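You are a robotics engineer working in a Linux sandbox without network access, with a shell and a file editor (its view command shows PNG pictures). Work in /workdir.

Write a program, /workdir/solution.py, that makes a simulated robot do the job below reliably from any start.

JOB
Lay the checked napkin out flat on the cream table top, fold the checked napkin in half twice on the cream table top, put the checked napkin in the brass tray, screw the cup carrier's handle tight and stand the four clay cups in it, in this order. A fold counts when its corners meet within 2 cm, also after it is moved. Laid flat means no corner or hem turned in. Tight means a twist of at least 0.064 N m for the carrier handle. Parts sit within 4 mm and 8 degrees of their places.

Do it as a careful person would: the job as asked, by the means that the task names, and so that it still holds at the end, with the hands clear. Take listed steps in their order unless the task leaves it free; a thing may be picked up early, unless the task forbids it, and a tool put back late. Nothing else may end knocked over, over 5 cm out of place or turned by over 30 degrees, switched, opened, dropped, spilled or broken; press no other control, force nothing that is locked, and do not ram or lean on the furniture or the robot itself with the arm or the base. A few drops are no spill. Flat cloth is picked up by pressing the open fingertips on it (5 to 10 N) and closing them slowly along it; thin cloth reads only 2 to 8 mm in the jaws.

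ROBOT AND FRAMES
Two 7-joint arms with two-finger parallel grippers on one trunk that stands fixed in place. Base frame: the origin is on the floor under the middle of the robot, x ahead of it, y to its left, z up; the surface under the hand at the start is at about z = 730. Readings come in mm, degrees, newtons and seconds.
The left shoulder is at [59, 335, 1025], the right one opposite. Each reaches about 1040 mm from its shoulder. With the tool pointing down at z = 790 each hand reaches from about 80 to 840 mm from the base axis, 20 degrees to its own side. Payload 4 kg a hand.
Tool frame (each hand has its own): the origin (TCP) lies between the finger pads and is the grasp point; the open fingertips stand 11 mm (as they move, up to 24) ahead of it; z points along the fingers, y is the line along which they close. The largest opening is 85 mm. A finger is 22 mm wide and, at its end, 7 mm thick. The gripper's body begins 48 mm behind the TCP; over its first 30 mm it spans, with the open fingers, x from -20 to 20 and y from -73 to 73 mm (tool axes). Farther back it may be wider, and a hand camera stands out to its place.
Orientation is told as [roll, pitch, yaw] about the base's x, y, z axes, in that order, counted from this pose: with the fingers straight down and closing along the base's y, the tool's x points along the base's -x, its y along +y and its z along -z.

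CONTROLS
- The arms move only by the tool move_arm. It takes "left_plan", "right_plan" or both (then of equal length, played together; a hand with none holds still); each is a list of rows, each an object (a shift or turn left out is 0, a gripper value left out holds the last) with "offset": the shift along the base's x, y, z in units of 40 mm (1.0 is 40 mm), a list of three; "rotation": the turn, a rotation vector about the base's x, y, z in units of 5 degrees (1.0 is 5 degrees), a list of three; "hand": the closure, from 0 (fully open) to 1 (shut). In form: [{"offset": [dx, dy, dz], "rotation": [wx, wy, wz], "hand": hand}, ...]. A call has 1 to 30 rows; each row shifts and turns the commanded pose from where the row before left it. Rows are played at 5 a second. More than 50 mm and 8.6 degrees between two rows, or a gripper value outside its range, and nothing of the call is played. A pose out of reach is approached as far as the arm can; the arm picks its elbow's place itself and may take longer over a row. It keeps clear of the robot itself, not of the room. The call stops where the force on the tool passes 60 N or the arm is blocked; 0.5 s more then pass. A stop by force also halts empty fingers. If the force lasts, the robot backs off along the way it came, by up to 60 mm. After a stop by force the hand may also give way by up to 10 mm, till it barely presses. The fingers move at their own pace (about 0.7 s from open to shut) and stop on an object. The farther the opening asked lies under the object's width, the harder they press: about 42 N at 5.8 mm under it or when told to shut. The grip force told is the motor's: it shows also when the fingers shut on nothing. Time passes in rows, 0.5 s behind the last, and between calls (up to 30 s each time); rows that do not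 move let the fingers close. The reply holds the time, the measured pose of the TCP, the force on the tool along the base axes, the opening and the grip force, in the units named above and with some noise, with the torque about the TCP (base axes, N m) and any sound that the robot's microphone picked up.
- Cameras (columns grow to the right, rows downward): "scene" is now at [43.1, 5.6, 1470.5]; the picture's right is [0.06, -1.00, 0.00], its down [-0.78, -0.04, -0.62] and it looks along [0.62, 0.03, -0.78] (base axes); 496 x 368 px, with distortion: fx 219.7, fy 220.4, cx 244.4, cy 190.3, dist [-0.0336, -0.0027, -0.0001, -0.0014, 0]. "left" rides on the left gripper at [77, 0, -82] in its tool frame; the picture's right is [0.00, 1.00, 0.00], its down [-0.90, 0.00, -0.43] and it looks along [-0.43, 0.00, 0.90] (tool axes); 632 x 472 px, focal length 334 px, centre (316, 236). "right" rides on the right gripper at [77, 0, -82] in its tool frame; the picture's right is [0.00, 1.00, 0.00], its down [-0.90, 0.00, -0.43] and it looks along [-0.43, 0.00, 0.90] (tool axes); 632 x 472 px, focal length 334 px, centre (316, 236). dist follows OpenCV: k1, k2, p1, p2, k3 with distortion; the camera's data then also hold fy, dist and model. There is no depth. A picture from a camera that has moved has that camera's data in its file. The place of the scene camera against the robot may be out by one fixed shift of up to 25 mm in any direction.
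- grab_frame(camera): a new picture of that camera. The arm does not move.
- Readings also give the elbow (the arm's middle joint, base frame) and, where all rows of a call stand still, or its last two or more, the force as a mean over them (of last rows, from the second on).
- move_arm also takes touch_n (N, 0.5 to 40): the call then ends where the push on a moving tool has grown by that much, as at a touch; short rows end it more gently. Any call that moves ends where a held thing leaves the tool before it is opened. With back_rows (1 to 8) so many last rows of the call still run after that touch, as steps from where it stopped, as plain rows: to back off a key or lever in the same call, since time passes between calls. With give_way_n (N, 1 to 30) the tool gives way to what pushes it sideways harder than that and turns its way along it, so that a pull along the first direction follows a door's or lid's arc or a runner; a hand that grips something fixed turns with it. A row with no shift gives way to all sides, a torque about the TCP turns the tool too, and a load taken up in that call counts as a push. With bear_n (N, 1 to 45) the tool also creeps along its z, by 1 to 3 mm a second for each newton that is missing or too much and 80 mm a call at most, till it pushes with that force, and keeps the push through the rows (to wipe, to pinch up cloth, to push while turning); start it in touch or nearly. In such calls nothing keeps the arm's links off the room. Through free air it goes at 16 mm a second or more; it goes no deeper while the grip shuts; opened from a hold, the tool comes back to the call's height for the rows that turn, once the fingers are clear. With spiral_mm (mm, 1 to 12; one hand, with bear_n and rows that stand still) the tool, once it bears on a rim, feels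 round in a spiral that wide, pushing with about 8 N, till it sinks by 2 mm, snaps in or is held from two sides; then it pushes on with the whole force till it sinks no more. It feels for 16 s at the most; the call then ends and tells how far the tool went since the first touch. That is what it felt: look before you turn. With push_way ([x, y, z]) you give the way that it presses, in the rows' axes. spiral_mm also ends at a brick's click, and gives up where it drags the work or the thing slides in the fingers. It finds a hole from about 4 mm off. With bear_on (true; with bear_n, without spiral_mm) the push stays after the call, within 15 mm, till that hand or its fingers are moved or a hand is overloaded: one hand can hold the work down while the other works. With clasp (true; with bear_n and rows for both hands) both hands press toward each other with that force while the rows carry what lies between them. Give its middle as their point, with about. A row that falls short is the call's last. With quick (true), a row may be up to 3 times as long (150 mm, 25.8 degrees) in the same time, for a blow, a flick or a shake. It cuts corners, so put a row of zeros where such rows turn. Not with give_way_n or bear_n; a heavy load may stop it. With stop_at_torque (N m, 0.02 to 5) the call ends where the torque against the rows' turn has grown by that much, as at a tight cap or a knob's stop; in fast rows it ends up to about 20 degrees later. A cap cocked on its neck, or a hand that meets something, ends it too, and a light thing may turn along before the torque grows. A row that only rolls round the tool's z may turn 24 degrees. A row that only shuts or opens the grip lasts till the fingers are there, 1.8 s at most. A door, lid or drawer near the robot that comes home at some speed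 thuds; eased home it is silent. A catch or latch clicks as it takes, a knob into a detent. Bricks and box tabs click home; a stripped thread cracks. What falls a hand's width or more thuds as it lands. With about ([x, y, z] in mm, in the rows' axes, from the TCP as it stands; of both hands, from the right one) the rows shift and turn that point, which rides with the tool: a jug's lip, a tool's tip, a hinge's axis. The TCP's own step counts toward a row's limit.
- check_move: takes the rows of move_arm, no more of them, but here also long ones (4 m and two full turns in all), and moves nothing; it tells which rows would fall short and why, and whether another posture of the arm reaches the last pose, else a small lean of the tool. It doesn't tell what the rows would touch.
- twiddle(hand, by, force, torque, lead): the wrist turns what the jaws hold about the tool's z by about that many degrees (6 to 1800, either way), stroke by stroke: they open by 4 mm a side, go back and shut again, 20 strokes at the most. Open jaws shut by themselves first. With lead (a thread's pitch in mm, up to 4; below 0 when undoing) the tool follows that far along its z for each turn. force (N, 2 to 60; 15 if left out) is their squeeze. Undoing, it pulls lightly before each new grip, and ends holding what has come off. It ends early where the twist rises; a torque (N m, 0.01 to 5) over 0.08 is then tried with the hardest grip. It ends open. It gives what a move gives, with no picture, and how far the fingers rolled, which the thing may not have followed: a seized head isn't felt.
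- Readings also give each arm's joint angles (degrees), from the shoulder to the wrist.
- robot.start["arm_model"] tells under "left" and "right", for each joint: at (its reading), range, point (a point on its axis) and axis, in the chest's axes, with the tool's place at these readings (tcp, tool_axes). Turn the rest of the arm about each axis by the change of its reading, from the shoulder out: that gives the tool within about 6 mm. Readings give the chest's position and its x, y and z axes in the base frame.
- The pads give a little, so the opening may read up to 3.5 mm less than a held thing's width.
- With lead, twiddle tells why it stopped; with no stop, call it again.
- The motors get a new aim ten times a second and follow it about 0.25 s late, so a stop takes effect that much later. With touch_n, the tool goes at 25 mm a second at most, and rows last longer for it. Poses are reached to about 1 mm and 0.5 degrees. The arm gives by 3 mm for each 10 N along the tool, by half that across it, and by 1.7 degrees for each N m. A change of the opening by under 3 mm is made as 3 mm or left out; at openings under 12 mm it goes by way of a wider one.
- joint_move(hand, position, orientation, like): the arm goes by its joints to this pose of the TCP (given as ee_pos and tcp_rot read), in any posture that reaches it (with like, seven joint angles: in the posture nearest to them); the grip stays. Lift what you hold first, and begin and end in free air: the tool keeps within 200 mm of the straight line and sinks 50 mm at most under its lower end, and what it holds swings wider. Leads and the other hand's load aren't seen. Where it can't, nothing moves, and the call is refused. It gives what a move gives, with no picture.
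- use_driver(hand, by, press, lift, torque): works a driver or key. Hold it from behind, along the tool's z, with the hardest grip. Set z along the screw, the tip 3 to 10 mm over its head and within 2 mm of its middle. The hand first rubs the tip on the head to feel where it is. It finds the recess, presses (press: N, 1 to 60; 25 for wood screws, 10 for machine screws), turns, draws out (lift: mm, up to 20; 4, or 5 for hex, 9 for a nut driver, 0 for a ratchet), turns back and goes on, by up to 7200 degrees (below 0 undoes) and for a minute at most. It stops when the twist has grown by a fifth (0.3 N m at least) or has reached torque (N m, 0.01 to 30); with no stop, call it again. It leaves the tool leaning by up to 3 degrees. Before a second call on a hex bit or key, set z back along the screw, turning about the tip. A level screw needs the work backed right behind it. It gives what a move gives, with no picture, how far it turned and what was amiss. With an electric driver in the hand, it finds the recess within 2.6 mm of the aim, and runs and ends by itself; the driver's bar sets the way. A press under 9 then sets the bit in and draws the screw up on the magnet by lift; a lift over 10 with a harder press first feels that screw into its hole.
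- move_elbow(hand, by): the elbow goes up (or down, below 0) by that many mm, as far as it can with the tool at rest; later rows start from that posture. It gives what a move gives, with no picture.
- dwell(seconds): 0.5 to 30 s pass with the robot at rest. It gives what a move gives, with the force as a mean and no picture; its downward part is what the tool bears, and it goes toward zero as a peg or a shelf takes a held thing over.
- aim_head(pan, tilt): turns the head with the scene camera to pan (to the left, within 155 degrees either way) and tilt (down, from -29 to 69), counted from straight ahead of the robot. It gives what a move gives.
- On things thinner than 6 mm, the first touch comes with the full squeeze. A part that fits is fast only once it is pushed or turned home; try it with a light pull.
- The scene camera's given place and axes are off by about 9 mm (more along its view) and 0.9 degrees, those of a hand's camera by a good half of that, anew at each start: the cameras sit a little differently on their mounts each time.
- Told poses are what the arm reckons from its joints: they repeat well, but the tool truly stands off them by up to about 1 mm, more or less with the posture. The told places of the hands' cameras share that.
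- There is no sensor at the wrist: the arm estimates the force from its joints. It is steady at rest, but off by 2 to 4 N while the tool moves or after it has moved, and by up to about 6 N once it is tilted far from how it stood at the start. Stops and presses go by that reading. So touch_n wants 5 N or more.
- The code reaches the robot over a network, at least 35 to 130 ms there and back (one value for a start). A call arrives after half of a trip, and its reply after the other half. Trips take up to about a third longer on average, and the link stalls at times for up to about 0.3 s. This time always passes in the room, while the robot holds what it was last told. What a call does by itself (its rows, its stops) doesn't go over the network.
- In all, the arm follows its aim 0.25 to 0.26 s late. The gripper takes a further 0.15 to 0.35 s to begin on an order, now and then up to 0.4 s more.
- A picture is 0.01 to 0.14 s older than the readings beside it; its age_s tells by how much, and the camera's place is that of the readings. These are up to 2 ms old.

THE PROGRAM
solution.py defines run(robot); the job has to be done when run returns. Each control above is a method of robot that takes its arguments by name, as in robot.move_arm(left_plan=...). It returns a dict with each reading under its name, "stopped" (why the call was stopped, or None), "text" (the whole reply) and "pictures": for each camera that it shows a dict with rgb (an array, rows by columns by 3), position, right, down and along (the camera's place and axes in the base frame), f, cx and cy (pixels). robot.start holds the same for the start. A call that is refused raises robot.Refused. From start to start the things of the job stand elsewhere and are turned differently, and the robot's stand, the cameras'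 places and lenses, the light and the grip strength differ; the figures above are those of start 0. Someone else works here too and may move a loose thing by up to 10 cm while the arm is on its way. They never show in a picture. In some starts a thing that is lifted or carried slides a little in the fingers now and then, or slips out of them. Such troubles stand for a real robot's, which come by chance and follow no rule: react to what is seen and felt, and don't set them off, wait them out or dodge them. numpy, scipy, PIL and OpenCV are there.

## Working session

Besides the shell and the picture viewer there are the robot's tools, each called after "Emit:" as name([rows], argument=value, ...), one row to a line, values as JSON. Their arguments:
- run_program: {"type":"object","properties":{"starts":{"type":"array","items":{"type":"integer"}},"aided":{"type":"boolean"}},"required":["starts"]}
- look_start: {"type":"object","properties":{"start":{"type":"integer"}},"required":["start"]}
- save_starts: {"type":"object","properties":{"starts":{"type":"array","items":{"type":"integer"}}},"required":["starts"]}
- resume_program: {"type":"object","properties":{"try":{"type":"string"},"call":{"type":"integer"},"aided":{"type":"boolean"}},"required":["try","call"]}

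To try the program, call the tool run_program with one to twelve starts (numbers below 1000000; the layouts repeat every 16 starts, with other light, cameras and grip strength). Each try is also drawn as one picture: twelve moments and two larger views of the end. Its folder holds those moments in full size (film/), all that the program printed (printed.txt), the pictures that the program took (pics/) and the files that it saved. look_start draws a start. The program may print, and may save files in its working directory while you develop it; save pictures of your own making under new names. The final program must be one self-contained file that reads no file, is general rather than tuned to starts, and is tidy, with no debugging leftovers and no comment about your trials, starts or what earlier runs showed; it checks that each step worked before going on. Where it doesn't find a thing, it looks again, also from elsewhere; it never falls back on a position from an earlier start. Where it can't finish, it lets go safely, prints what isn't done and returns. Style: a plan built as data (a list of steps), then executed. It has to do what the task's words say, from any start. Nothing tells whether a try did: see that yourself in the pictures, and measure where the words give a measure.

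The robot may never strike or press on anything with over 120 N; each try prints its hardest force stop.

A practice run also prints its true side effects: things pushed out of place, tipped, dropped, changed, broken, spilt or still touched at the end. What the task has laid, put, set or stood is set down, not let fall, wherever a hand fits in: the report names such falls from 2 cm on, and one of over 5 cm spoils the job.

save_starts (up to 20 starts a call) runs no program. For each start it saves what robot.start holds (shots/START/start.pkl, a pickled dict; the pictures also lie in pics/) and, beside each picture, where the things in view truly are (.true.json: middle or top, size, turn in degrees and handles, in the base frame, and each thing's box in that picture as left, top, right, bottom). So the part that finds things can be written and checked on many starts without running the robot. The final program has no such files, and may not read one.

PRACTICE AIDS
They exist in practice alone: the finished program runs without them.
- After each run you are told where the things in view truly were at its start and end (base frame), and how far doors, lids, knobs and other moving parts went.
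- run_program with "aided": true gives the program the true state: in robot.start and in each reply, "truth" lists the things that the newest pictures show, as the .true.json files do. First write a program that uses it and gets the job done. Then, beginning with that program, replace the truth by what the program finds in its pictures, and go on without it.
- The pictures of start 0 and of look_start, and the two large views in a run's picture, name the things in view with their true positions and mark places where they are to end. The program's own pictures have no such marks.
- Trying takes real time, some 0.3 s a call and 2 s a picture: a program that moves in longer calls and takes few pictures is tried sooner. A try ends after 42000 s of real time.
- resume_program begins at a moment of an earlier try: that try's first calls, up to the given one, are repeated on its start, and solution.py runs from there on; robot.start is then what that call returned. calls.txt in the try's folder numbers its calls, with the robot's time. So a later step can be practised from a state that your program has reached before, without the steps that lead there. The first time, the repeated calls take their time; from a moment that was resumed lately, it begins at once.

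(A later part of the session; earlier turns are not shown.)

```bash
cd /workdir; cat src/find.py
```

```text
from sight import *

# --- The things of the job (mm) ---
TABLE_Z, TABLE_HALF = 730.0, np.array([320.0, 480.0])
NAPKIN_SIDE = 334.0
STRIPE_PERIOD, STRIPE_OFF_MIDDLE = 29.8, 4.25   # the middle stripe misses the napkin's middle
TRAY_SIDE, TRAY_RIM, TRAY_FLOOR = 245.0, 22.0, 4.0
CARRIER_HALF, CARRIER_TOP, HOLE_OUT, HOLE_RADIUS = 80.0, 32.0, 60.7, 23.4
CUP_RADIUS, CUP_FOOT_RADIUS, CUP_HEIGHT, CUP_SEAT = 28.5, 19.0, 64.0, 9.0
HANDLE_HEIGHT, HANDLE_RADIUS, KNOB_MIDDLE, STEM_RADIUS, FOOT_HEIGHT = 127.0, 13.5, 112.0, 3.3, 13.5

# Outlines from the foot up, as (height, radius).
CUP_SHAPE = np.array([(0, CUP_FOOT_RADIUS), (CUP_HEIGHT, CUP_RADIUS)])
HANDLE_SHAPE = np.array([(0, 12.3), (FOOT_HEIGHT, 12.3), (FOOT_HEIGHT + 1, STEM_RADIUS), (94, STEM_RADIUS),
                         (99, HANDLE_RADIUS), (HANDLE_HEIGHT, HANDLE_RADIUS)])


class Look(View):
    """A hand camera's view with its colours told apart, relative to the table's own colour."""

    def __init__(self, picture, mount, pose, width, table_tint=None):
        super().__init__(picture, mount)
        hand = np.zeros(self.rgb.shape[:2], np.uint8)
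        for block in hand_corners(pose, width)[:7]:
            cv2.fillConvexPoly(hand, cv2.convexHull(self.project(block).astype(np.int32)), 1)
        self.seen = np.float32(cv2.dilate(hand, disc(3)) == 0)
        logs = np.log(cv2.GaussianBlur(self.rgb, (0, 0), 0.7) + 4)
        self.green = np.ascontiguousarray(logs[..., 1])
        tint = logs[..., :2] - logs[..., 1:]
        if table_tint is None:
            pale = (np.abs(tint).max(2) < 0.5) & (self.green > np.percentile(self.green, 60)) & (self.seen > 0)
            table_tint = np.median(tint[:len(pale) // 2][pale[:len(pale) // 2]], axis=0)
        self.table_tint = table_tint
        reddish, yellowish = (tint - table_tint).transpose(2, 0, 1)
        self.tinted = np.float32(np.abs(reddish) + np.abs(yellowish))
        self.pale = self.green - self.tinted
        lit = logs[..., 0] > np.percentile(logs[..., 0][self.tinted <= max(self.tinted.min(), 0.15)], 70) - 1.0
        self.red = np.float32(reddish - yellowish) * lit * self.seen
        self.brass = np.float32(yellowish - reddish > 0.3) * self.seen
        self.brown = np.float32((reddish > 0.2) & (self.red < 0.7)) * self.seen * (1 - self.brass)


def disc(radius):
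    return cv2.getStructuringElement(cv2.MORPH_ELLIPSE, (2 * radius + 1,) * 2)


def circle(count):
    return np.array([heading(angle) for angle in np.arange(count) * 360 / count])


class Ground:
    """A level plane round a point, as a map of 1 mm squares: columns along x, rows along y."""

    def __init__(self, centre, reach, z):
        self.origin = np.round(centre[:2]) - reach
        x, y = np.meshgrid(*(np.arange(2 * r) for r in np.broadcast_to(reach, 2)))
        self.points = np.dstack([x + self.origin[0], y + self.origin[1], np.full(x.shape, z)])

    def draw(self, look, image):
        return sample(image, look.project(self.points), 0)

    def place(self, column_row):
        return at_height(np.asarray(column_row) + self.origin, TABLE_Z)

    def before_leaflet(self, table):
        """Leaves out the leaflet, which has pictures of the very things."""
        return (self.points[..., 0] < table[0] + 125) | (self.points[..., 1] < table[1] - 20)

    def within(self, table, margin=0.0):
        return (np.abs(self.points[..., :2] - table[:2]) < TABLE_HALF + margin).all(2)


def largest_outline(mask):
    outlines = cv2.findContours(np.uint8(mask), cv2.RETR_EXTERNAL, cv2.CHAIN_APPROX_NONE)[0]
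    return max(outlines, key=cv2.contourArea)[:, 0] if outlines else None


def edge_score(look, image, points, higher, contrast, worst=-1):
    """How well outlines (..., points, 3) lie on edges, up to 1; hidden points count 0."""
    rise = sample(image, look.project(points + higher)) - sample(image, look.project(points - higher))
    return (np.clip(np.nan_to_num(rise) / contrast, worst, 1) * sample(look.seen, look.project(points), 0)).mean(-1)


def fit_place(look, image, outline, guess, contrast):
    """Fits a thing's place; outline(place) gives its edge points and the way to their brighter side."""
    def pixels(place):
        points, higher, along = outline(place)
        return edge_pixels(look, points, along, higher)

    image = np.where(look.seen > 0, image, np.float32("nan"))
    return fit_edges(image, pixels, guess, np.full(len(guess), 5.0), contrast, (4, 2))


def find_table(look):
    """The table's middle, from its near right corner."""
    ground = Ground(look.position, 420, TABLE_Z)
    tinted, light, seen, brass = (ground.draw(look, image) for image in (look.tinted, look.green, look.seen, look.brass))
    cream = (tinted < 0.25) & (light > np.percentile(look.green, 80) - 0.7)
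    shares = []
    for axis, length in ((1, 320), (0, 160)):
        def inside(image, mm=4):
            return np.roll(image, -mm, axis)

        step = np.maximum((inside(tinted, -4) - inside(tinted)) / 0.12, (inside(light) - inside(light, -4)) / 0.4)
        edge = np.clip(step, 0, 1) * inside(cream) * inside(cream, 9) * inside(seen * (1 - brass), -4)
        shares.append(cv2.blur(np.float32(edge), (5, length) if axis else (length, 5),
                               anchor=(2, 0) if axis else (0, 2), borderType=cv2.BORDER_CONSTANT))
    score = shares[0] * shares[1]
    row, column = np.unravel_index(score.argmax(), score.shape)
    return ground.place(np.array([column, row]) + TABLE_HALF) if score.max() > 0.3 else None


def find_tray(look, table):
    """The tray's middle and yaw."""
    ground = Ground(table, TABLE_HALF.astype(int) + [90, 25], TABLE_Z + TRAY_RIM)
    brass = np.uint8(ground.draw(look, look.brass) > 0.5)
    outline = largest_outline(cv2.morphologyEx(cv2.morphologyEx(brass, cv2.MORPH_CLOSE, disc(3)),
                                               cv2.MORPH_OPEN, disc(2)))
    if outline is None:
        return None
    middle, sides, yaw = cv2.minAreaRect(outline)
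    if np.abs(np.array(sides) - TRAY_SIDE).max() > 9:
        return None
    return ground.place(middle), wrap(yaw, 90)


def carrier_outline(place):
    """Edges of the carrier's top plate; the plate is lighter than its holes, the table lighter still."""
    rim = circle(20)
    out = circle(4)
    side = np.cross(UP, out)
    steps = np.linspace(-60, 60, 10)[:, None, None]
    points = np.vstack([(HOLE_OUT * circle(8)[1::2, None] + HOLE_RADIUS * rim).reshape(-1, 3),
                        (CARRIER_HALF * out + steps * side).reshape(-1, 3)])
    higher = np.vstack([np.tile(rim, (4, 1)), np.tile(out, (len(steps), 1))])
    turn = Rotation.from_euler("z", place[2], degrees=True)
    higher = turn.apply(higher)
    return turn.apply(points) + at_height(place, TABLE_Z + CARRIER_TOP), higher, np.cross(UP, higher)


def find_carrier(look, table):
    """The carrier's middle and yaw."""
    ground = Ground(table, TABLE_HALF.astype(int) + 25, TABLE_Z + CARRIER_TOP)
    brown = ground.draw(look, look.brown) * (ground.points[..., 0] < table[0] + 110)
    filled = cv2.blur(np.float32(brown), (130, 130))
    if filled.max() < 0.7:
        return None
    spots = ground.points[::3, ::3][filled[::3, ::3] > filled.max() - 0.1] * [1, 1, 0]
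    best = (-1, None)
    for yaw in range(-45, 45, 3):
        points, higher, _ = carrier_outline([0, 0, yaw])
        scores = edge_score(look, look.green, spots[:, None] + points, 4 * higher, 0.4)
        best = max(best, (scores.max(), [*spots[scores.argmax(), :2], yaw]))
    place, share = fit_place(look, look.green, carrier_outline, best[1], 0.12)
    in_view = sample(look.seen, look.project(carrier_outline(place)[0]), 0).mean()
    return (at_height(place, TABLE_Z), place[2]) if share > 0.4 and in_view > 0.9 else None


def follow_carrier(look, carrier):
    """The carrier's middle and yaw, if it still stands about there."""
    place, share = fit_place(look, look.green, carrier_outline, [*carrier[0][:2], carrier[1]], 0.12)
    return (at_height(place, TABLE_Z), place[2]) if share > 0.25 and apart(place, carrier[0]) < 8 else None


def cup_score(look, feet, step=2.2, contrast=0.5):
    """How well upright cups with their feet at these points (..., 3) fit the picture: the rim's
    inner edge on the camera's side, its outer edge on the far side."""
    feet = np.asarray(feet, float)[..., None, :]
    away = (feet - look.position) * [1, 1, 0] + 1e-6
    away = away / np.linalg.norm(away, axis=-1, keepdims=True)
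    rim = circle(32)
    ways = rim[:, :1] * away + rim[:, 1:2] * np.cross(UP, away)
    radii = np.where(rim[:, :1] > -0.1, CUP_RADIUS - 0.6, CUP_RADIUS - 3.3)
    return edge_score(look, look.pale, feet + CUP_HEIGHT * UP + radii * ways, step * ways, contrast, 0)


def hole_filled(look, hole):
    """Whether the picture shows a cup in that hole of the carrier."""
    ways = circle(24)
    empty = edge_score(look, look.green, at_height(hole, TABLE_Z + CARRIER_TOP) + HOLE_RADIUS * ways, 2.2 * ways, 0.4, 0)
    return cup_score(look, hole + np.mgrid[-3:4, -3:4, :1].reshape(3, -1).T).max() > np.clip(empty + 0.1, 0.6, 0.7)


def follow_cup(look, foot):
    """The foot of the upright cup, if it stands about there."""
    spots = foot + np.mgrid[-8:8.1:0.5, -8:8.1:0.5, :1].reshape(3, -1).T
    scores = cup_score(look, spots, 1.2, 2.5)
    found = spots[scores >= 0.97 * scores.max()].mean(0)
    return found if cup_score(look, found) > 0.5 and apart(found, foot) < 7 else None


def find_cups(look, table, lift=0.0):
    """The feet of the upright cups that stand that high over the table, the clearest first."""
    ground = Ground(table, TABLE_HALF.astype(int), TABLE_Z + lift + CUP_HEIGHT)
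    brown = ground.draw(look, look.brown) * ground.before_leaflet(table)
    spots = ground.points[::2, ::2][cv2.blur(np.float32(brown), (37, 37))[::2, ::2] > 0.85] - CUP_HEIGHT * UP
    scores = cup_score(look, spots) if len(spots) else np.zeros(1)
    cups = []
    while scores.max() > 0.8:
        spot = spots[scores.argmax()]
        scores[np.linalg.norm(spots - spot, axis=1) < 50] = -1
        cups.append(follow_cup(look, spot))
    return [cup for cup in cups if cup is not None]


def handle_outline(look, foot):
    """Edges of the upright handle's brass foot and stem, and of its knob."""
    away = unit(at_height(foot - look.position, 0))
    across = np.cross(UP, away)
    arc = circle(24)
    arc = arc[(arc[:, 0] > -0.3) & (np.abs(arc[:, 1]) > 0.4)]
    ways = arc[:, :1] * away + arc[:, 1:2] * across
    radii = np.r_[np.full(5, STEM_RADIUS), np.full(4, HANDLE_RADIUS - 0.5)][:, None]
    heights = np.r_[np.linspace(25, 60, 5), np.linspace(105, 118, 4)][:, None]
    points = [12.3 * ways + FOOT_HEIGHT * UP] + [sign * radii * across + heights * UP for sign in (1, -1)]
    higher = [ways] + [np.tile(sign * across, (len(radii), 1)) for sign in (1, -1)]
    along = [np.cross(UP, ways), np.tile(UP, (2 * len(radii), 1))]
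    return foot + np.vstack(points), np.vstack(higher), np.vstack(along)


def find_handle(look, table):
    """The foot of the handle that stands loose on the table."""
    ground = Ground(table, TABLE_HALF.astype(int), TABLE_Z + FOOT_HEIGHT / 2)
    brass = np.float32(ground.draw(look, look.brass))
    scores = cv2.blur(brass, (15, 15)) - 2 * cv2.blur(brass, (61, 61))
    spots = ground.points[scores > 0.25] * [1, 1, 0] + TABLE_Z * UP
    if not len(spots):
        return None
    foot = spots[:, None] + 9 * circle(12) + FOOT_HEIGHT / 2 * UP
    knob = spots[:, None] + 9 * circle(12) + KNOB_MIDDLE * UP
    stem = spots[:, None] + np.linspace(20, 90, 12)[:, None] * UP
    scores = (sample(look.brass, look.project(foot), 0) + sample(look.brown, look.project(knob), 0)
              + sample(np.maximum(look.brass, look.brown), look.project(stem), 0)).mean(1)
    if scores.max() < 2.2:
        return None
    guess = spots[scores > scores.max() - 0.1].mean(0)[:2]
    place, share = fit_place(look, -look.tinted, lambda p: handle_outline(look, at_height(p, TABLE_Z)), guess, 0.15)
    return at_height(place, TABLE_Z) if share > 0.4 else None


def shows_foot(look, foot):
    """Whether the handle's brass foot is at that point."""
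    return sample(look.brass, look.project(foot + 9 * circle(24) + FOOT_HEIGHT * UP), 0).mean() > 0.4


def shows_table(look, point, radius):
    """Whether a good part of the level circle round the point shows the bare table."""
    bare = look.seen * (look.tinted < 0.15) * (look.green > np.median(look.green) - 0.3)
    return sample(np.float32(bare), look.project(point + radius * circle(24)), 0).mean() > 0.4


def find_lying(look, table, shape, known):
    """The middle of a thing of that shape that lies on its side, and the azimuth from its foot to its top.
    `known` holds the points of each thing that is not meant."""
    free = look.seen.copy()
    for points in known:
        cv2.fillConvexPoly(free, cv2.convexHull(look.project(points).astype(np.int32)), 0)
    ground = Ground(table, TABLE_HALF.astype(int), TABLE_Z + shape[[0, -1], 1].mean())
    coloured = np.float32(ground.draw(look, (2 * np.maximum(look.brown, look.brass) - 1) * free) * ground.before_leaflet(table))
    outline = np.vstack([shape, shape[::-1] * [1, -1]]) - [shape[-1, 0] / 2, 0]

    def best_match(image, yaws):
        matches = []
        for yaw in yaws:
            corners = np.int32(outline @ [heading(yaw)[:2], heading(yaw + 90)[:2]] * 16 + 80 * 16)
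            inside = cv2.fillPoly(np.zeros((161, 161), np.float32), [corners], 1, shift=4)
            around = cv2.dilate(inside, disc(7)) - inside
            scores = cv2.filter2D(image, -1, (inside / inside.sum() - around / around.sum()) / 2, borderType=cv2.BORDER_CONSTANT)
            matches.append((scores.max(), np.unravel_index(scores.argmax(), scores.shape)[::-1], yaw))
        return max(matches)

    _, (column, row), yaw = best_match(coloured, range(0, 360, 10))
    left, top = max(column - 90, 0), max(row - 90, 0)
    score, (column, row), yaw = best_match(coloured[top:row + 90, left:column + 90], range(yaw - 8, yaw + 9))
    return (ground.place([left + column, top + row]), yaw) if score > 0.45 else None


@dataclass
class Corner:
    tip: np.ndarray
    inward: np.ndarray
    angle: float = 90.0
    square: float = 1.0     # 1 where the weave runs along the edges of a right angle, -1 across them


class Napkin:
    """The napkin's outline as seen from above."""

    def __init__(self, ground, red, outline):
        self.mask = cv2.fillPoly(np.zeros(red.shape, np.uint8), [outline], 1)
        self.ground = ground
        self.spread = cv2.contourArea(outline) / NAPKIN_SIDE ** 2
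        self.middle = ground.place(np.argwhere(self.mask).mean(0)[::-1])
        self.outline = self.even_steps(outline + ground.origin)
        slope = cv2.Sobel(red, cv2.CV_32F, 1, 0) + 1j * cv2.Sobel(red, cv2.CV_32F, 0, 1)
        self.weave = slope ** 4 / (np.abs(slope) ** 2 + 1e-6) * cv2.erode(self.mask, disc(4))

    @staticmethod
    def even_steps(outline):
        """The outline in steps of 1 mm, anticlockwise."""
        if cv2.contourArea(np.float32(outline), oriented=True) < 0:
            outline = outline[::-1]
        loop = gaussian_filter1d(outline.astype(float), 1.5, axis=0, mode="wrap")
        loop = np.vstack([loop, loop[:1]])
        way = np.r_[0, np.cumsum(np.linalg.norm(np.diff(loop, axis=0), axis=1))]
        steps = np.arange(int(way[-1]))
        return np.c_[np.interp(steps, way, loop[:, 0]), np.interp(steps, way, loop[:, 1]), np.full(len(steps), TABLE_Z)]

    def corners(self):
        """Where the outline sticks out."""
        def along(mm):
            return np.roll(self.outline, -mm, axis=0)

        ahead, back = along(22) - self.outline, along(-22) - self.outline
        angles = np.degrees(np.arctan2(np.cross(ahead, back)[:, 2], (ahead * back).sum(1))) % 360
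        corners = []
        for i in np.flatnonzero((angles == minimum_filter1d(angles, 37, mode="wrap")) & (angles < 140)):
            ahead, back = (unit(along(26 * way)[i] - along(5 * way)[i]) for way in (1, -1))
            inward = unit(ahead + back)
            near = np.linalg.norm(self.ground.points - self.outline[i] - 24 * inward, axis=2) < 26
            weave = self.weave[near].sum() / (np.abs(self.weave[near]).sum() + 1e-6)
            square = -np.real(weave * np.exp(-4j * np.radians(azimuth(inward))))
            corners.append(Corner(self.outline[i] - inward, inward, np.degrees(np.arccos(ahead @ back)), square))
        return corners

    def quadrangle(self):
        """The four points where straight lines through the outline's sides meet, anticlockwise."""
        box = self.box()
        lines = []
        for start, end in zip(box, np.roll(box, -1, axis=0)):
            along = unit(end - start)
            share = (self.outline - start) @ along / apart(start, end)
            depth = (self.outline - start) @ np.cross(UP, along)
            side = self.outline[(np.abs(share - 0.5) < 0.42) & (depth < 50)]
            if len(side) < 20:
                return box
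            x, y, *point = cv2.fitLine(np.float32(side[:, :2]), cv2.DIST_HUBER, 0, 0.01, 0.01).ravel()
            lines.append([-y, x, np.dot([-y, x], point)])
        pairs = np.stack([np.roll(lines, 1, axis=0), lines], axis=1)
        return np.array([at_height(np.linalg.solve(pair[:, :2], pair[:, 2]), TABLE_Z) for pair in pairs])

    def four_corners(self):
        """Where the outline reaches farthest toward each corner of its quadrangle."""
        ways = [unit(corner - self.middle) for corner in self.quadrangle()]
        return [Corner(self.outline[np.argmax(self.outline @ way)], -way) for way in ways]

    def box(self):
        """The smallest rectangle round the outline, anticlockwise from the near right corner."""
        middle, sides, yaw = cv2.minAreaRect(np.float32(self.outline[:, :2]))
        if abs(wrap(yaw, 180)) > 45:
            sides = sides[::-1]
        return rectangle(at_height(middle, TABLE_Z), wrap(yaw, 90), *sides)

    def notch(self):
        """How far layers that lie askew leave the box's far right corner empty."""
        near_right, far_right, far_left, _ = self.box()
        ways = np.array([unit(far_right - near_right), unit(far_right - far_left)])
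        distances = np.linalg.norm(self.outline - far_right, axis=1)
        reach = self.outline[distances <= max(distances.min(), 60)] @ ways.T
        return reach.max(0).sum() - reach.sum(1).max()

    def gap(self, folds):
        """About how far apart the corners lie after so many folds, from what the outline has over an exact fold's."""
        excess = side_lengths(self.box())[:2].sum() - NAPKIN_SIDE * (0.5 + 1 / folds)
        return 10.7 + 0.5 * excess + 0.4 * self.notch()

    def blunt(self):
        """How far the outline stays away from each corner of its quadrangle."""
        return np.linalg.norm(self.quadrangle()[:, None] - self.outline, axis=2).min(1)


def rectangle(middle, yaw, length, width):
    """Its corners, anticlockwise from the near right one."""
    signs = np.array([[-1, -1], [1, -1], [1, 1], [-1, 1]])
    return middle + signs @ [length / 2 * heading(yaw), width / 2 * heading(yaw + 90)]


def side_lengths(corners):
    return np.linalg.norm(corners - np.roll(corners, -1, axis=0), axis=1)


def to_stripe(look, point, way, band=12.0):
    """How far it is from the point, along the way, to the middle of the nearest white stripe."""
    steps = np.arange(-30, 30) + 0.5
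    pixels = look.project(point + 2 * UP + steps[:, None] * way + np.linspace(-band, band, 24)[:, None, None] * np.cross(UP, way))
    profile = sample(look.red, pixels, 0).sum(0) / (sample(look.seen, pixels, 0).sum(0) + 1e-3)
    wave = (profile.mean() - profile) @ np.exp(2j * np.pi * steps / STRIPE_PERIOD)
    return float(np.angle(wave) * STRIPE_PERIOD / (2 * np.pi))


def wrinkled_by(look, middle, way):
    """How much wrinkles shorten the eight stripes round that point, along the way."""
    before, after = (to_stripe(look, middle + count * STRIPE_PERIOD * way, way) for count in (-4, 4))
    return wrap(before - after, STRIPE_PERIOD)


def find_edge(look, point, outward):
    """Where the cloth ends, from the point outward."""
    along, depths = np.cross(UP, outward), np.arange(-10, 40, 0.25)
    patch = point + 1.5 * UP + np.arange(-29.5, 30)[:, None, None] * along + depths[:, None] * outward
    red = sample(look.red, look.project(patch), 0)
    ends = np.where(red > np.percentile(red, 90) / 3, depths, depths[0]).max(1)
    before, after = np.percentile(ends.reshape(2, -1), 65, axis=1)
    if not depths[0] < min(before, after) <= max(before, after) < depths[-1] or abs(after - before) > 14:
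        raise Trouble("the napkin's edge is not where it was seen")
    return point + (before + after) / 2 * outward


def wider_margin(look, corners):
    """1 if the stripes leave the wider margin at the cloth's far edge, -1 if at its near edge."""
    near_right, far_right, far_left, near_left = corners
    margins = 0.0
    for share in (0.55, 0.7, 0.85):
        near, far = near_right + share * (near_left - near_right), far_right + share * (far_left - far_right)
        way = unit(far - near)
        margins += to_stripe(look, far - 48 * way, -way) - to_stripe(look, near + 48 * way, way)
    return np.sign(margins)


def cloth_middle(look, corners, inset):
    """Where the cloth is halved between its near and far edge, that far inside its left edge
    (or its right one, below 0). Counting by the stripes leaves wrinkles out of account."""
    near, far = corners[[3, 2]] if inset > 0 else corners[:2]
    way, beyond = unit(far - near), wider_margin(look, corners) * STRIPE_OFF_MIDDLE
    middle = (near + far) / 2 - inset * np.cross(UP, way)
    return middle + to_stripe(look, middle - beyond * way, way) * way


def has_moved(colour, before, now, place):
    """Whether, near the place, one look shows that colour where the other shows the bare table."""
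    ground = Ground(place, 130, place[2])
    there = [ground.draw(look, getattr(look, colour)) > 0.7 for look in (before, now)]
    bare = [cv2.erode(np.uint8(ground.draw(look, look.seen * (look.tinted < 0.2)) > 0.5), disc(11)) for look in (before, now)]
    return (there[0] * bare[1]).sum() + (there[1] * bare[0]).sum() > 250


def find_napkin(look, table, z=TABLE_Z + 1):
    """The napkin, if all of it is in the picture."""
    ground = Ground(table, TABLE_HALF.astype(int) + [70, 30], z)
    red = ground.draw(look, look.red)
    checks = cv2.morphologyEx(np.uint8((red > 0.6) & ground.within(table, [55, 5])), cv2.MORPH_OPEN, disc(1))
    stripes = np.uint8((red > 0.13) & (ground.draw(look, look.tinted) < 0.5)) & cv2.dilate(checks, disc(11))
    stripes = cv2.morphologyEx(stripes, cv2.MORPH_OPEN, disc(2))
    outline = largest_outline(cv2.morphologyEx(checks | stripes, cv2.MORPH_CLOSE, disc(8)))
    if outline is None or cv2.contourArea(outline) < 0.05 * NAPKIN_SIDE ** 2:
        return None
    napkin = Napkin(ground, red, outline)
    napkin.whole = not (cv2.dilate(napkin.mask, disc(4)) & (ground.draw(look, look.seen) < 0.5)).any()
    return napkin


def pair_score(first, second):
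    """How much two corners of the outline look like the two ends of one hem."""
    length, way = apart(first.tip, second.tip), unit(second.tip - first.tip)
    score = 3 * min(length / NAPKIN_SIDE, 1) - max(length - NAPKIN_SIDE - 12, 0) / 15
    slants = [wrap(azimuth(first.inward) - azimuth(way)), wrap(azimuth(-way) - azimuth(second.inward))]
    side = np.sign(sum(slants))
    for corner, slant in zip((first, second), slants):
        score += 0.5 * corner.square - max(corner.angle - 95, 0) / 30 - max(75 - corner.angle, 0) / 100
        score -= min(abs(side * slant - corner.angle / 2) / 30, 1.5)
    return score
```

```bash
cd /workdir; cat src/motion.py src/sight.py
```

```text
from contextlib import suppress
from dataclasses import dataclass, replace
from itertools import combinations, permutations, product

import numpy as np
from scipy.spatial.transform import Rotation

# --- Robot geometry (mm, degrees) ---
LEFT, RIGHT = "left", "right"
SHOULDER = {LEFT: np.array([60.0, 335.0, 1025.0]), RIGHT: np.array([60.0, -335.0, 1025.0])}
UPPER_ARM, FOREARM, WRIST_TO_TIP = 421.0, 314.4, 333.0
TCP_TO_TIP = 23.5                       # with the jaws nearly shut
CAMERA = np.array([77.0, 0.0, -105.5])  # from the fingertips, tool axes
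TOOL_DOWN = np.diag([-1.0, 1.0, -1.0])
UP = np.array([0.0, 0.0, 1.0])
OPEN, SHUT = 85.0, 0.0
ROWS_PER_S, ROWS_PER_CALL = 5.0, 30


class Trouble(Exception):
    """A step did not work out."""


def unit(v):
    v = np.asarray(v, float)
    return v / max(np.linalg.norm(v), 1e-9)


def heading(degrees):
    """Level unit vector with that azimuth."""
    return np.array([np.cos(np.radians(degrees)), np.sin(np.radians(degrees)), 0.0])


def azimuth(v):
    return float(np.degrees(np.arctan2(v[1], v[0])))


def wrap(degrees, period=360.0):
    return (degrees + period / 2) % period - period / 2


def at_height(p, z):
    return np.array([p[0], p[1], z], float)


def apart(p, q):
    """Level distance of two points."""
    return float(np.hypot(p[0] - q[0], p[1] - q[1]))


def closure(width):
    return float(np.interp(width, [0, 9.5, 16.8, 33.8, 42.3, 85.1], [1, 0.9, 0.8, 0.6, 0.5, 0]))


@dataclass(frozen=True)
class Pose:
    """A hand's place: the point between the shut fingertips, the yaw, and the lean
    (a level vector in degrees, toward where the fingers point). The jaws close across
    the yaw's heading; the hand camera sits on the side opposite to that heading."""
    tip: np.ndarray
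    yaw: float
    lean: np.ndarray = (0.0, 0.0, 0.0)
    width: float = None

    def axes(self):
        tilt = Rotation.from_rotvec([self.lean[1], -self.lean[0], 0], degrees=True)
        return (tilt * Rotation.from_euler("z", self.yaw, degrees=True)).as_matrix() @ TOOL_DOWN

    def tcp(self):
        return np.asarray(self.tip, float) - TCP_TO_TIP * self.axes()[:, 2]

    def but(self, **changes):
        return replace(self, **changes)

    def shifted(self, by):
        return replace(self, tip=np.asarray(self.tip, float) + by)


def hand_blocks(width):
    """The hand as blocks, from the fingers up, each given by its eight corners from the fingertips (tool axes)."""
    half, end = width / 2, np.interp(width, [35, 60, OPEN], [0, -4, -12])
    finger = [((-11, 11), (half, half + 11), (end - 38, end)),
              ((-14, 14), (half, half + 24), (end - 62, end - 30)),
              ((-19, 19), (half / 2, 63 + width / 8), (-115, end - 60))]
    spans = [(x, sign * np.array(y), z) for x, y, z in finger for sign in (1, -1)]
    body = [((-x, x), (-y, y), (-380, -101)) for x, y in ((39, 17), (30, 30), (17, 41))]
    spans += [((-20, 20), (-30, 30), (-115, -71)), *body, ((-44, 44), (-44, 44), (-380, -170)),
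              ((-58, -33), (-17, 17), (-145, -101)), ((62, 100), (-14, 14), (-135, -97))]
    return np.array([list(product(*span)) for span in spans], float)


def hand_corners(pose, width):
    return hand_blocks(width) @ pose.axes().T + pose.tip


def hand_distance(pose, width, points):
    """How near the hand comes to the points."""
    blocks = hand_blocks(width)
    local = ((points - pose.tip) @ pose.axes())[:, None]
    return float(np.linalg.norm(np.clip(local, blocks.min(1), blocks.max(1)) - local, axis=2).min())


def hands_apart(poses):
    """How near two hands, with their jaws half open, come to each other."""
    corners = hand_corners(poses[RIGHT], OPEN / 2)
    return hand_distance(poses[LEFT], OPEN / 2, np.linspace(corners[:, ::2], corners[:, 1::2], 8).reshape(-1, 3))


def arm_azimuth(side, pose):
    """Azimuth of the wrist from its shoulder."""
    return azimuth(pose.tip - WRIST_TO_TIP * pose.axes()[:, 2] - SHOULDER[side])


def posture(side, pose):
    """Rough joint angles for the pose with the elbow straight up; None if out of reach or if the wrist would flip."""
    along = pose.axes()[:, 2]
    arm = pose.tip - WRIST_TO_TIP * along - SHOULDER[side]
    span = np.linalg.norm(arm)
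    if not 250 < span < 714:
        return None
    bend = np.degrees(np.arccos((span ** 2 - UPPER_ARM ** 2 - FOREARM ** 2) / (2 * UPPER_ARM * FOREARM)))
    lift = np.degrees(np.arccos(arm[2] / span) - np.arcsin(FOREARM * np.sin(np.radians(bend)) / span))
    slope = np.radians(lift + bend)
    forearm = np.sin(slope) * heading(azimuth(arm)) + np.cos(slope) * UP
    cock = np.degrees(np.arccos(forearm @ along))
    if cock > 108 or np.arctan2(along @ heading(azimuth(arm)), along[2]) % (2 * np.pi) < slope + 0.2:
        return None
    mirror = -1 if side == LEFT else 1
    roll = wrap(pose.yaw - azimuth(arm) - 180)
    return [float(q) for q in (mirror * azimuth(arm), lift, 0, bend, 0, cock, mirror * roll)]


def reachable(side, pose, toward=None):
    """The pose, leaning outward or inward (or along `toward`) as much as the reach asks for."""
    way = heading(azimuth(pose.tip - SHOULDER[side])) if toward is None else toward
    for extra in sorted(np.arange(-45, 46, 1.5), key=abs):
        leaning = pose.but(lean=np.asarray(pose.lean) + extra * way)
        if posture(side, leaning):
            return leaning
    raise Trouble(f"{np.round(pose.tip).tolist()} is out of the {side} hand's reach")


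@dataclass
class Leg:
    """One straight stretch for one hand or both."""
    goals: dict
    speed: float = 240.0
    rows: int = 1


class Rig:
    """Moves the arms and keeps the newest readings."""

    def __init__(self, robot):
        self.robot = robot
        self.reading = robot.start

    def call(self, control, **arguments):
        try:
            reply = getattr(self.robot, control)(**arguments)
        except self.robot.Refused as refusal:
            raise Trouble(f"{control} was refused: {refusal}") from refusal
        if "left_ee_pos" in reply:
            self.reading = reply
        return reply

    def width(self, side):
        return self.reading[f"{side}_width"]

    def pose(self, side):
        """The measured pose, its yaw counted through the last joint's range."""
        turn = Rotation.from_euler("xyz", self.reading[f"{side}_tcp_rot"], degrees=True)
        along = turn.apply(-UP)
        lean = unit(at_height(along, 0)) * np.degrees(np.arccos(np.clip(-along[2], -1, 1)))
        upright = Rotation.from_rotvec([-lean[1], lean[0], 0], degrees=True) * turn
        pose = Pose(np.array(self.reading[f"{side}_ee_pos"]) + TCP_TO_TIP * along,
                    azimuth(upright.apply([1, 0, 0])), lean)
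        roll = self.reading[f"{side}_joint angles"][6] * (-1 if side == LEFT else 1)
        wound = arm_azimuth(side, pose) + 180 + roll
        return pose.but(yaw=wound + wrap(pose.yaw - wound))

    def rows(self, legs):
        """The rows of move_arm that lead through these legs."""
        now = {side: self.pose(side) for leg in legs for side in leg.goals}
        plans = {side: [] for side in now}
        widths = {side: self.width(side) for side in now}
        for leg in legs:
            goals, count = dict(now), leg.rows
            for side, goal in leg.goals.items():
                middle = arm_azimuth(side, goal) + 180
                goal = goals[side] = goal.but(yaw=middle + wrap(goal.yaw - middle))
                tilt = np.linalg.norm(np.subtract(goal.lean, now[side].lean))
                way = np.linalg.norm(goal.tip - now[side].tip) + TCP_TO_TIP * np.radians(tilt)
                roll = abs(goal.yaw - now[side].yaw)
                slant = np.radians(max(np.linalg.norm(goal.lean), np.linalg.norm(now[side].lean)))
                turn = np.sqrt(roll ** 2 + tilt ** 2 + 2 * roll * tilt * np.sin(slant / 2))
                count = max(count, way * ROWS_PER_S / leg.speed, turn / 8.4)
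            count = int(np.ceil(count))
            for side, start in now.items():
                goal, last = goals[side], start
                for share in np.arange(1, count + 1) / count:
                    here = Pose(start.tip + share * (goal.tip - start.tip),
                                start.yaw + share * (goal.yaw - start.yaw),
                                start.lean + share * np.subtract(goal.lean, start.lean))
                    turn = Rotation.from_matrix(here.axes() @ last.axes().T).as_rotvec(degrees=True)
                    row = {"offset": ((here.tcp() - last.tcp()) / 40).tolist(),
                           "rotation": (turn / 5).tolist()}
                    if goal.width is not None:
                        row["hand"] = closure(widths[side] + share * (goal.width - widths[side]))
                    plans[side].append(row)
                    last = here
                if goal.width is not None:
                    widths[side] = goal.width
                now[side] = last
        return plans

    def move(self, *legs, **options):
        """Plays the legs; returns why the arms were stopped, or None."""
        plans = self.rows(legs)
        for first in range(0, len(next(iter(plans.values()))), ROWS_PER_CALL):
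            part = {f"{side}_plan": rows[first:first + ROWS_PER_CALL] for side, rows in plans.items()}
            stopped = self.call("move_arm", **part, **options)["stopped"]
            if stopped:
                return stopped
        return None

    def reach(self, *legs):
        """Plays the legs, which have to go through to their end."""
        stopped = self.move(*legs)
        if stopped:
            raise Trouble(f"the arm was stopped: {stopped}")
        for side, goal in legs[-1].goals.items():
            if np.linalg.norm(self.pose(side).tip - goal.tip) > 12:
                raise Trouble(f"the {side} hand fell short of {np.round(goal.tip).tolist()}")

    def swing(self, side, pose):
        """Takes a free hand to the pose by its joints, ending with the elbow up."""
        turn = Rotation.from_matrix(pose.axes() @ TOOL_DOWN).as_euler("xyz", degrees=True)
        return self.call("joint_move", hand=side, position=pose.tcp().tolist(),
                         orientation=turn.tolist(), like=posture(side, pose))["stopped"]


def looking(side, target, height, yaw=180.0):
    """The pose with the camera that high over the target and the fingers out of the way."""
    for tilt in range(13, 45, 3):
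        pose = Pose(np.zeros(3), yaw, -tilt * heading(yaw), OPEN)
        sight = pose.axes() @ [-np.sin(np.radians(13)), 0, np.cos(np.radians(13))]
        pose = pose.but(tip=np.asarray(target) - height * sight - pose.axes() @ CAMERA)
        if posture(side, pose):
            return pose
    return reachable(side, pose)
import cv2
import numpy as np
from scipy.ndimage import gaussian_filter1d, minimum_filter1d
from scipy.optimize import least_squares
from scipy.spatial.transform import Rotation

from motion import *

# --- Cameras ---


class View:
    """A picture with its camera; `mount` corrects the told place (shift and turn, camera axes)."""

    def __init__(self, picture, mount=np.zeros(6)):
        self.picture = picture
        self.rgb = np.asarray(picture["rgb"], np.float32)
        told = np.array([picture["right"], picture["down"], picture["along"]], float).T
        told = Rotation.from_matrix(told).as_matrix()
        self.position = np.array(picture["position"], float) + told @ mount[:3]
        self.axes = told @ Rotation.from_rotvec(mount[3:], degrees=True).as_matrix()
        self.focal = np.array([picture["f"], picture.get("fy", picture["f"])])
        self.centre = np.array([picture["cx"], picture["cy"]]) - 0.5
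        self.lens = picture.get("dist")

    def project(self, points):
        local = (np.asarray(points, float) - self.position) @ self.axes
        flat = local[..., :2] / np.maximum(local[..., 2:], 1e-3)
        if self.lens is not None:
            spread = np.minimum((flat ** 2).sum(-1, keepdims=True), 4)
            flat = flat * (1 + self.lens[0] * spread + self.lens[1] * spread ** 2)
        return flat * self.focal + self.centre


def sample(image, pixels, outside=np.nan):
    """The image's values at the pixels (..., 2)."""
    grid = np.asarray(pixels, np.float32).reshape(-1, pixels.shape[-2], 2)
    values = cv2.remap(image, grid, None, cv2.INTER_LINEAR, borderValue=(outside,) * 4)
    return values.reshape(pixels.shape[:-1] + image.shape[2:])


def edge_steps(image, pixels, normals, reach):
    """How far along each normal the image rises most steeply, and how steeply."""
    steps = np.arange(-reach - 1, reach + 1.1, 0.5)
    profile = sample(image, pixels[:, None] + steps[:, None] * normals[:, None])
    rise = np.nan_to_num(profile[:, 4:] - profile[:, :-4])
    best = np.clip(rise.argmax(1), 1, rise.shape[1] - 2)
    before, peak, after = (rise[np.arange(len(best)), best + k] for k in (-1, 0, 1))
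    fine = np.clip((after - before) / np.maximum(4 * peak - 2 * before - 2 * after, 1e-6), -1, 1)
    return steps[2:-2][best] + 0.5 * fine, peak


def fit_edges(image, outline, guess, spread, contrast, reaches=(6, 3, 2)):
    """Fits parameters so that the outline lies on the image's edges. outline(parameters) gives
    the pixels and their normals toward the higher side; spread is how far each parameter may
    stray. Returns the parameters and the share of the outline that lies on an edge."""
    fitted = np.array(guess, float)
    for reach in reaches:
        pixels, normals = outline(fitted)
        steps, rises = edge_steps(image, pixels, normals, reach)
        weights = np.clip(rises / contrast, 0, 1) ** 2
        found = pixels + steps[:, None] * normals

        def misses(parameters):
            return ((outline(parameters)[0] - found) * normals).sum(1)

        fitted = least_squares(lambda p: np.r_[weights * misses(p), (p - guess) / spread * 0.3],
                               fitted, loss="cauchy", f_scale=reach / 4, x_scale=spread, max_nfev=12).x
    return fitted, float(np.mean((np.abs(misses(fitted)) < 1.2) & (weights > 0.5)))


def edge_pixels(view, points, along, higher):
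    """Pixels of edge points, and their normals toward the side that `higher` points to."""
    pixels = view.project(points)
    tangents = view.project(points + along) - pixels
    normals = tangents[:, ::-1] * [1, -1] / np.linalg.norm(tangents, axis=1, keepdims=True)
    sides = np.sign(((view.project(points + higher) - pixels) * normals).sum(1, keepdims=True))
    return pixels, normals * sides


def open_finger_edges():
    """Points on the edges of the fully opened fingers (tool axes), with the edges' directions
    and the directions toward their brighter sides."""
    edges = [((10.9, 43.8, -22), (10.9, 43.8, 5), (0, 1, 0), 12),
             ((10.9, 49.1, -22), (10.9, 49.1, 2), (0, -1, 0), 12),
             ((10.9, 44.8, -25.8), (10.9, 48.1, -25.8), (0, 0, 1), 6),
             ((-10.85, 42.5, -16), (-10.85, 42.5, 6), (-1, 0, 0), 12),
             ((6, 42.5, 11.45), (-6, 42.5, 11.45), (0, 0, 1), 8),
             ((8, 42.5, -25.7), (-8, 42.5, -25.7), (0, 0, 1), 8)]
    rows = [np.array([point, unit(np.subtract(end, start)), brighter]) * [1, finger, 1]
            for finger in (1, -1) for start, end, brighter, count in edges
            for point in np.linspace(start, end, count)]
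    return np.array(rows).transpose(1, 0, 2)


def brightness(view):
    return np.log(cv2.GaussianBlur(view.rgb.mean(2), (0, 0), 0.8) + 8)


def find_mount(picture, pose):
    """How a hand camera truly sits, from where it sees its open fingers; None if unsure."""
    points, along, brighter = open_finger_edges() @ pose.axes().T
    points += pose.tcp()
    view = View(picture)
    image = brightness(view)
    normals = 3 * edge_pixels(view, points, along, brighter)[1]
    shifts = np.mgrid[-14:15, -14:15, -24:25:2].reshape(3, -1).T
    scores = []
    for some in np.array_split(shifts, 10):
        pixels = view.project(points - (some @ view.axes.T)[:, None])
        rises = np.nan_to_num(sample(image, pixels + normals) - sample(image, pixels - normals))
        scores.extend(np.clip(rises, -0.25, 0.25).sum(1))
    guess = np.r_[shifts[np.argmax(scores)], 0, 0, 0]
    mount, share = fit_edges(image, lambda m: edge_pixels(View(picture, m), points, along, brighter),
                             guess, np.array([3, 3, 6, 0.4, 0.4, 0.4]), 0.15, (5, 3, 2))
    return mount if share > 0.75 else None
```

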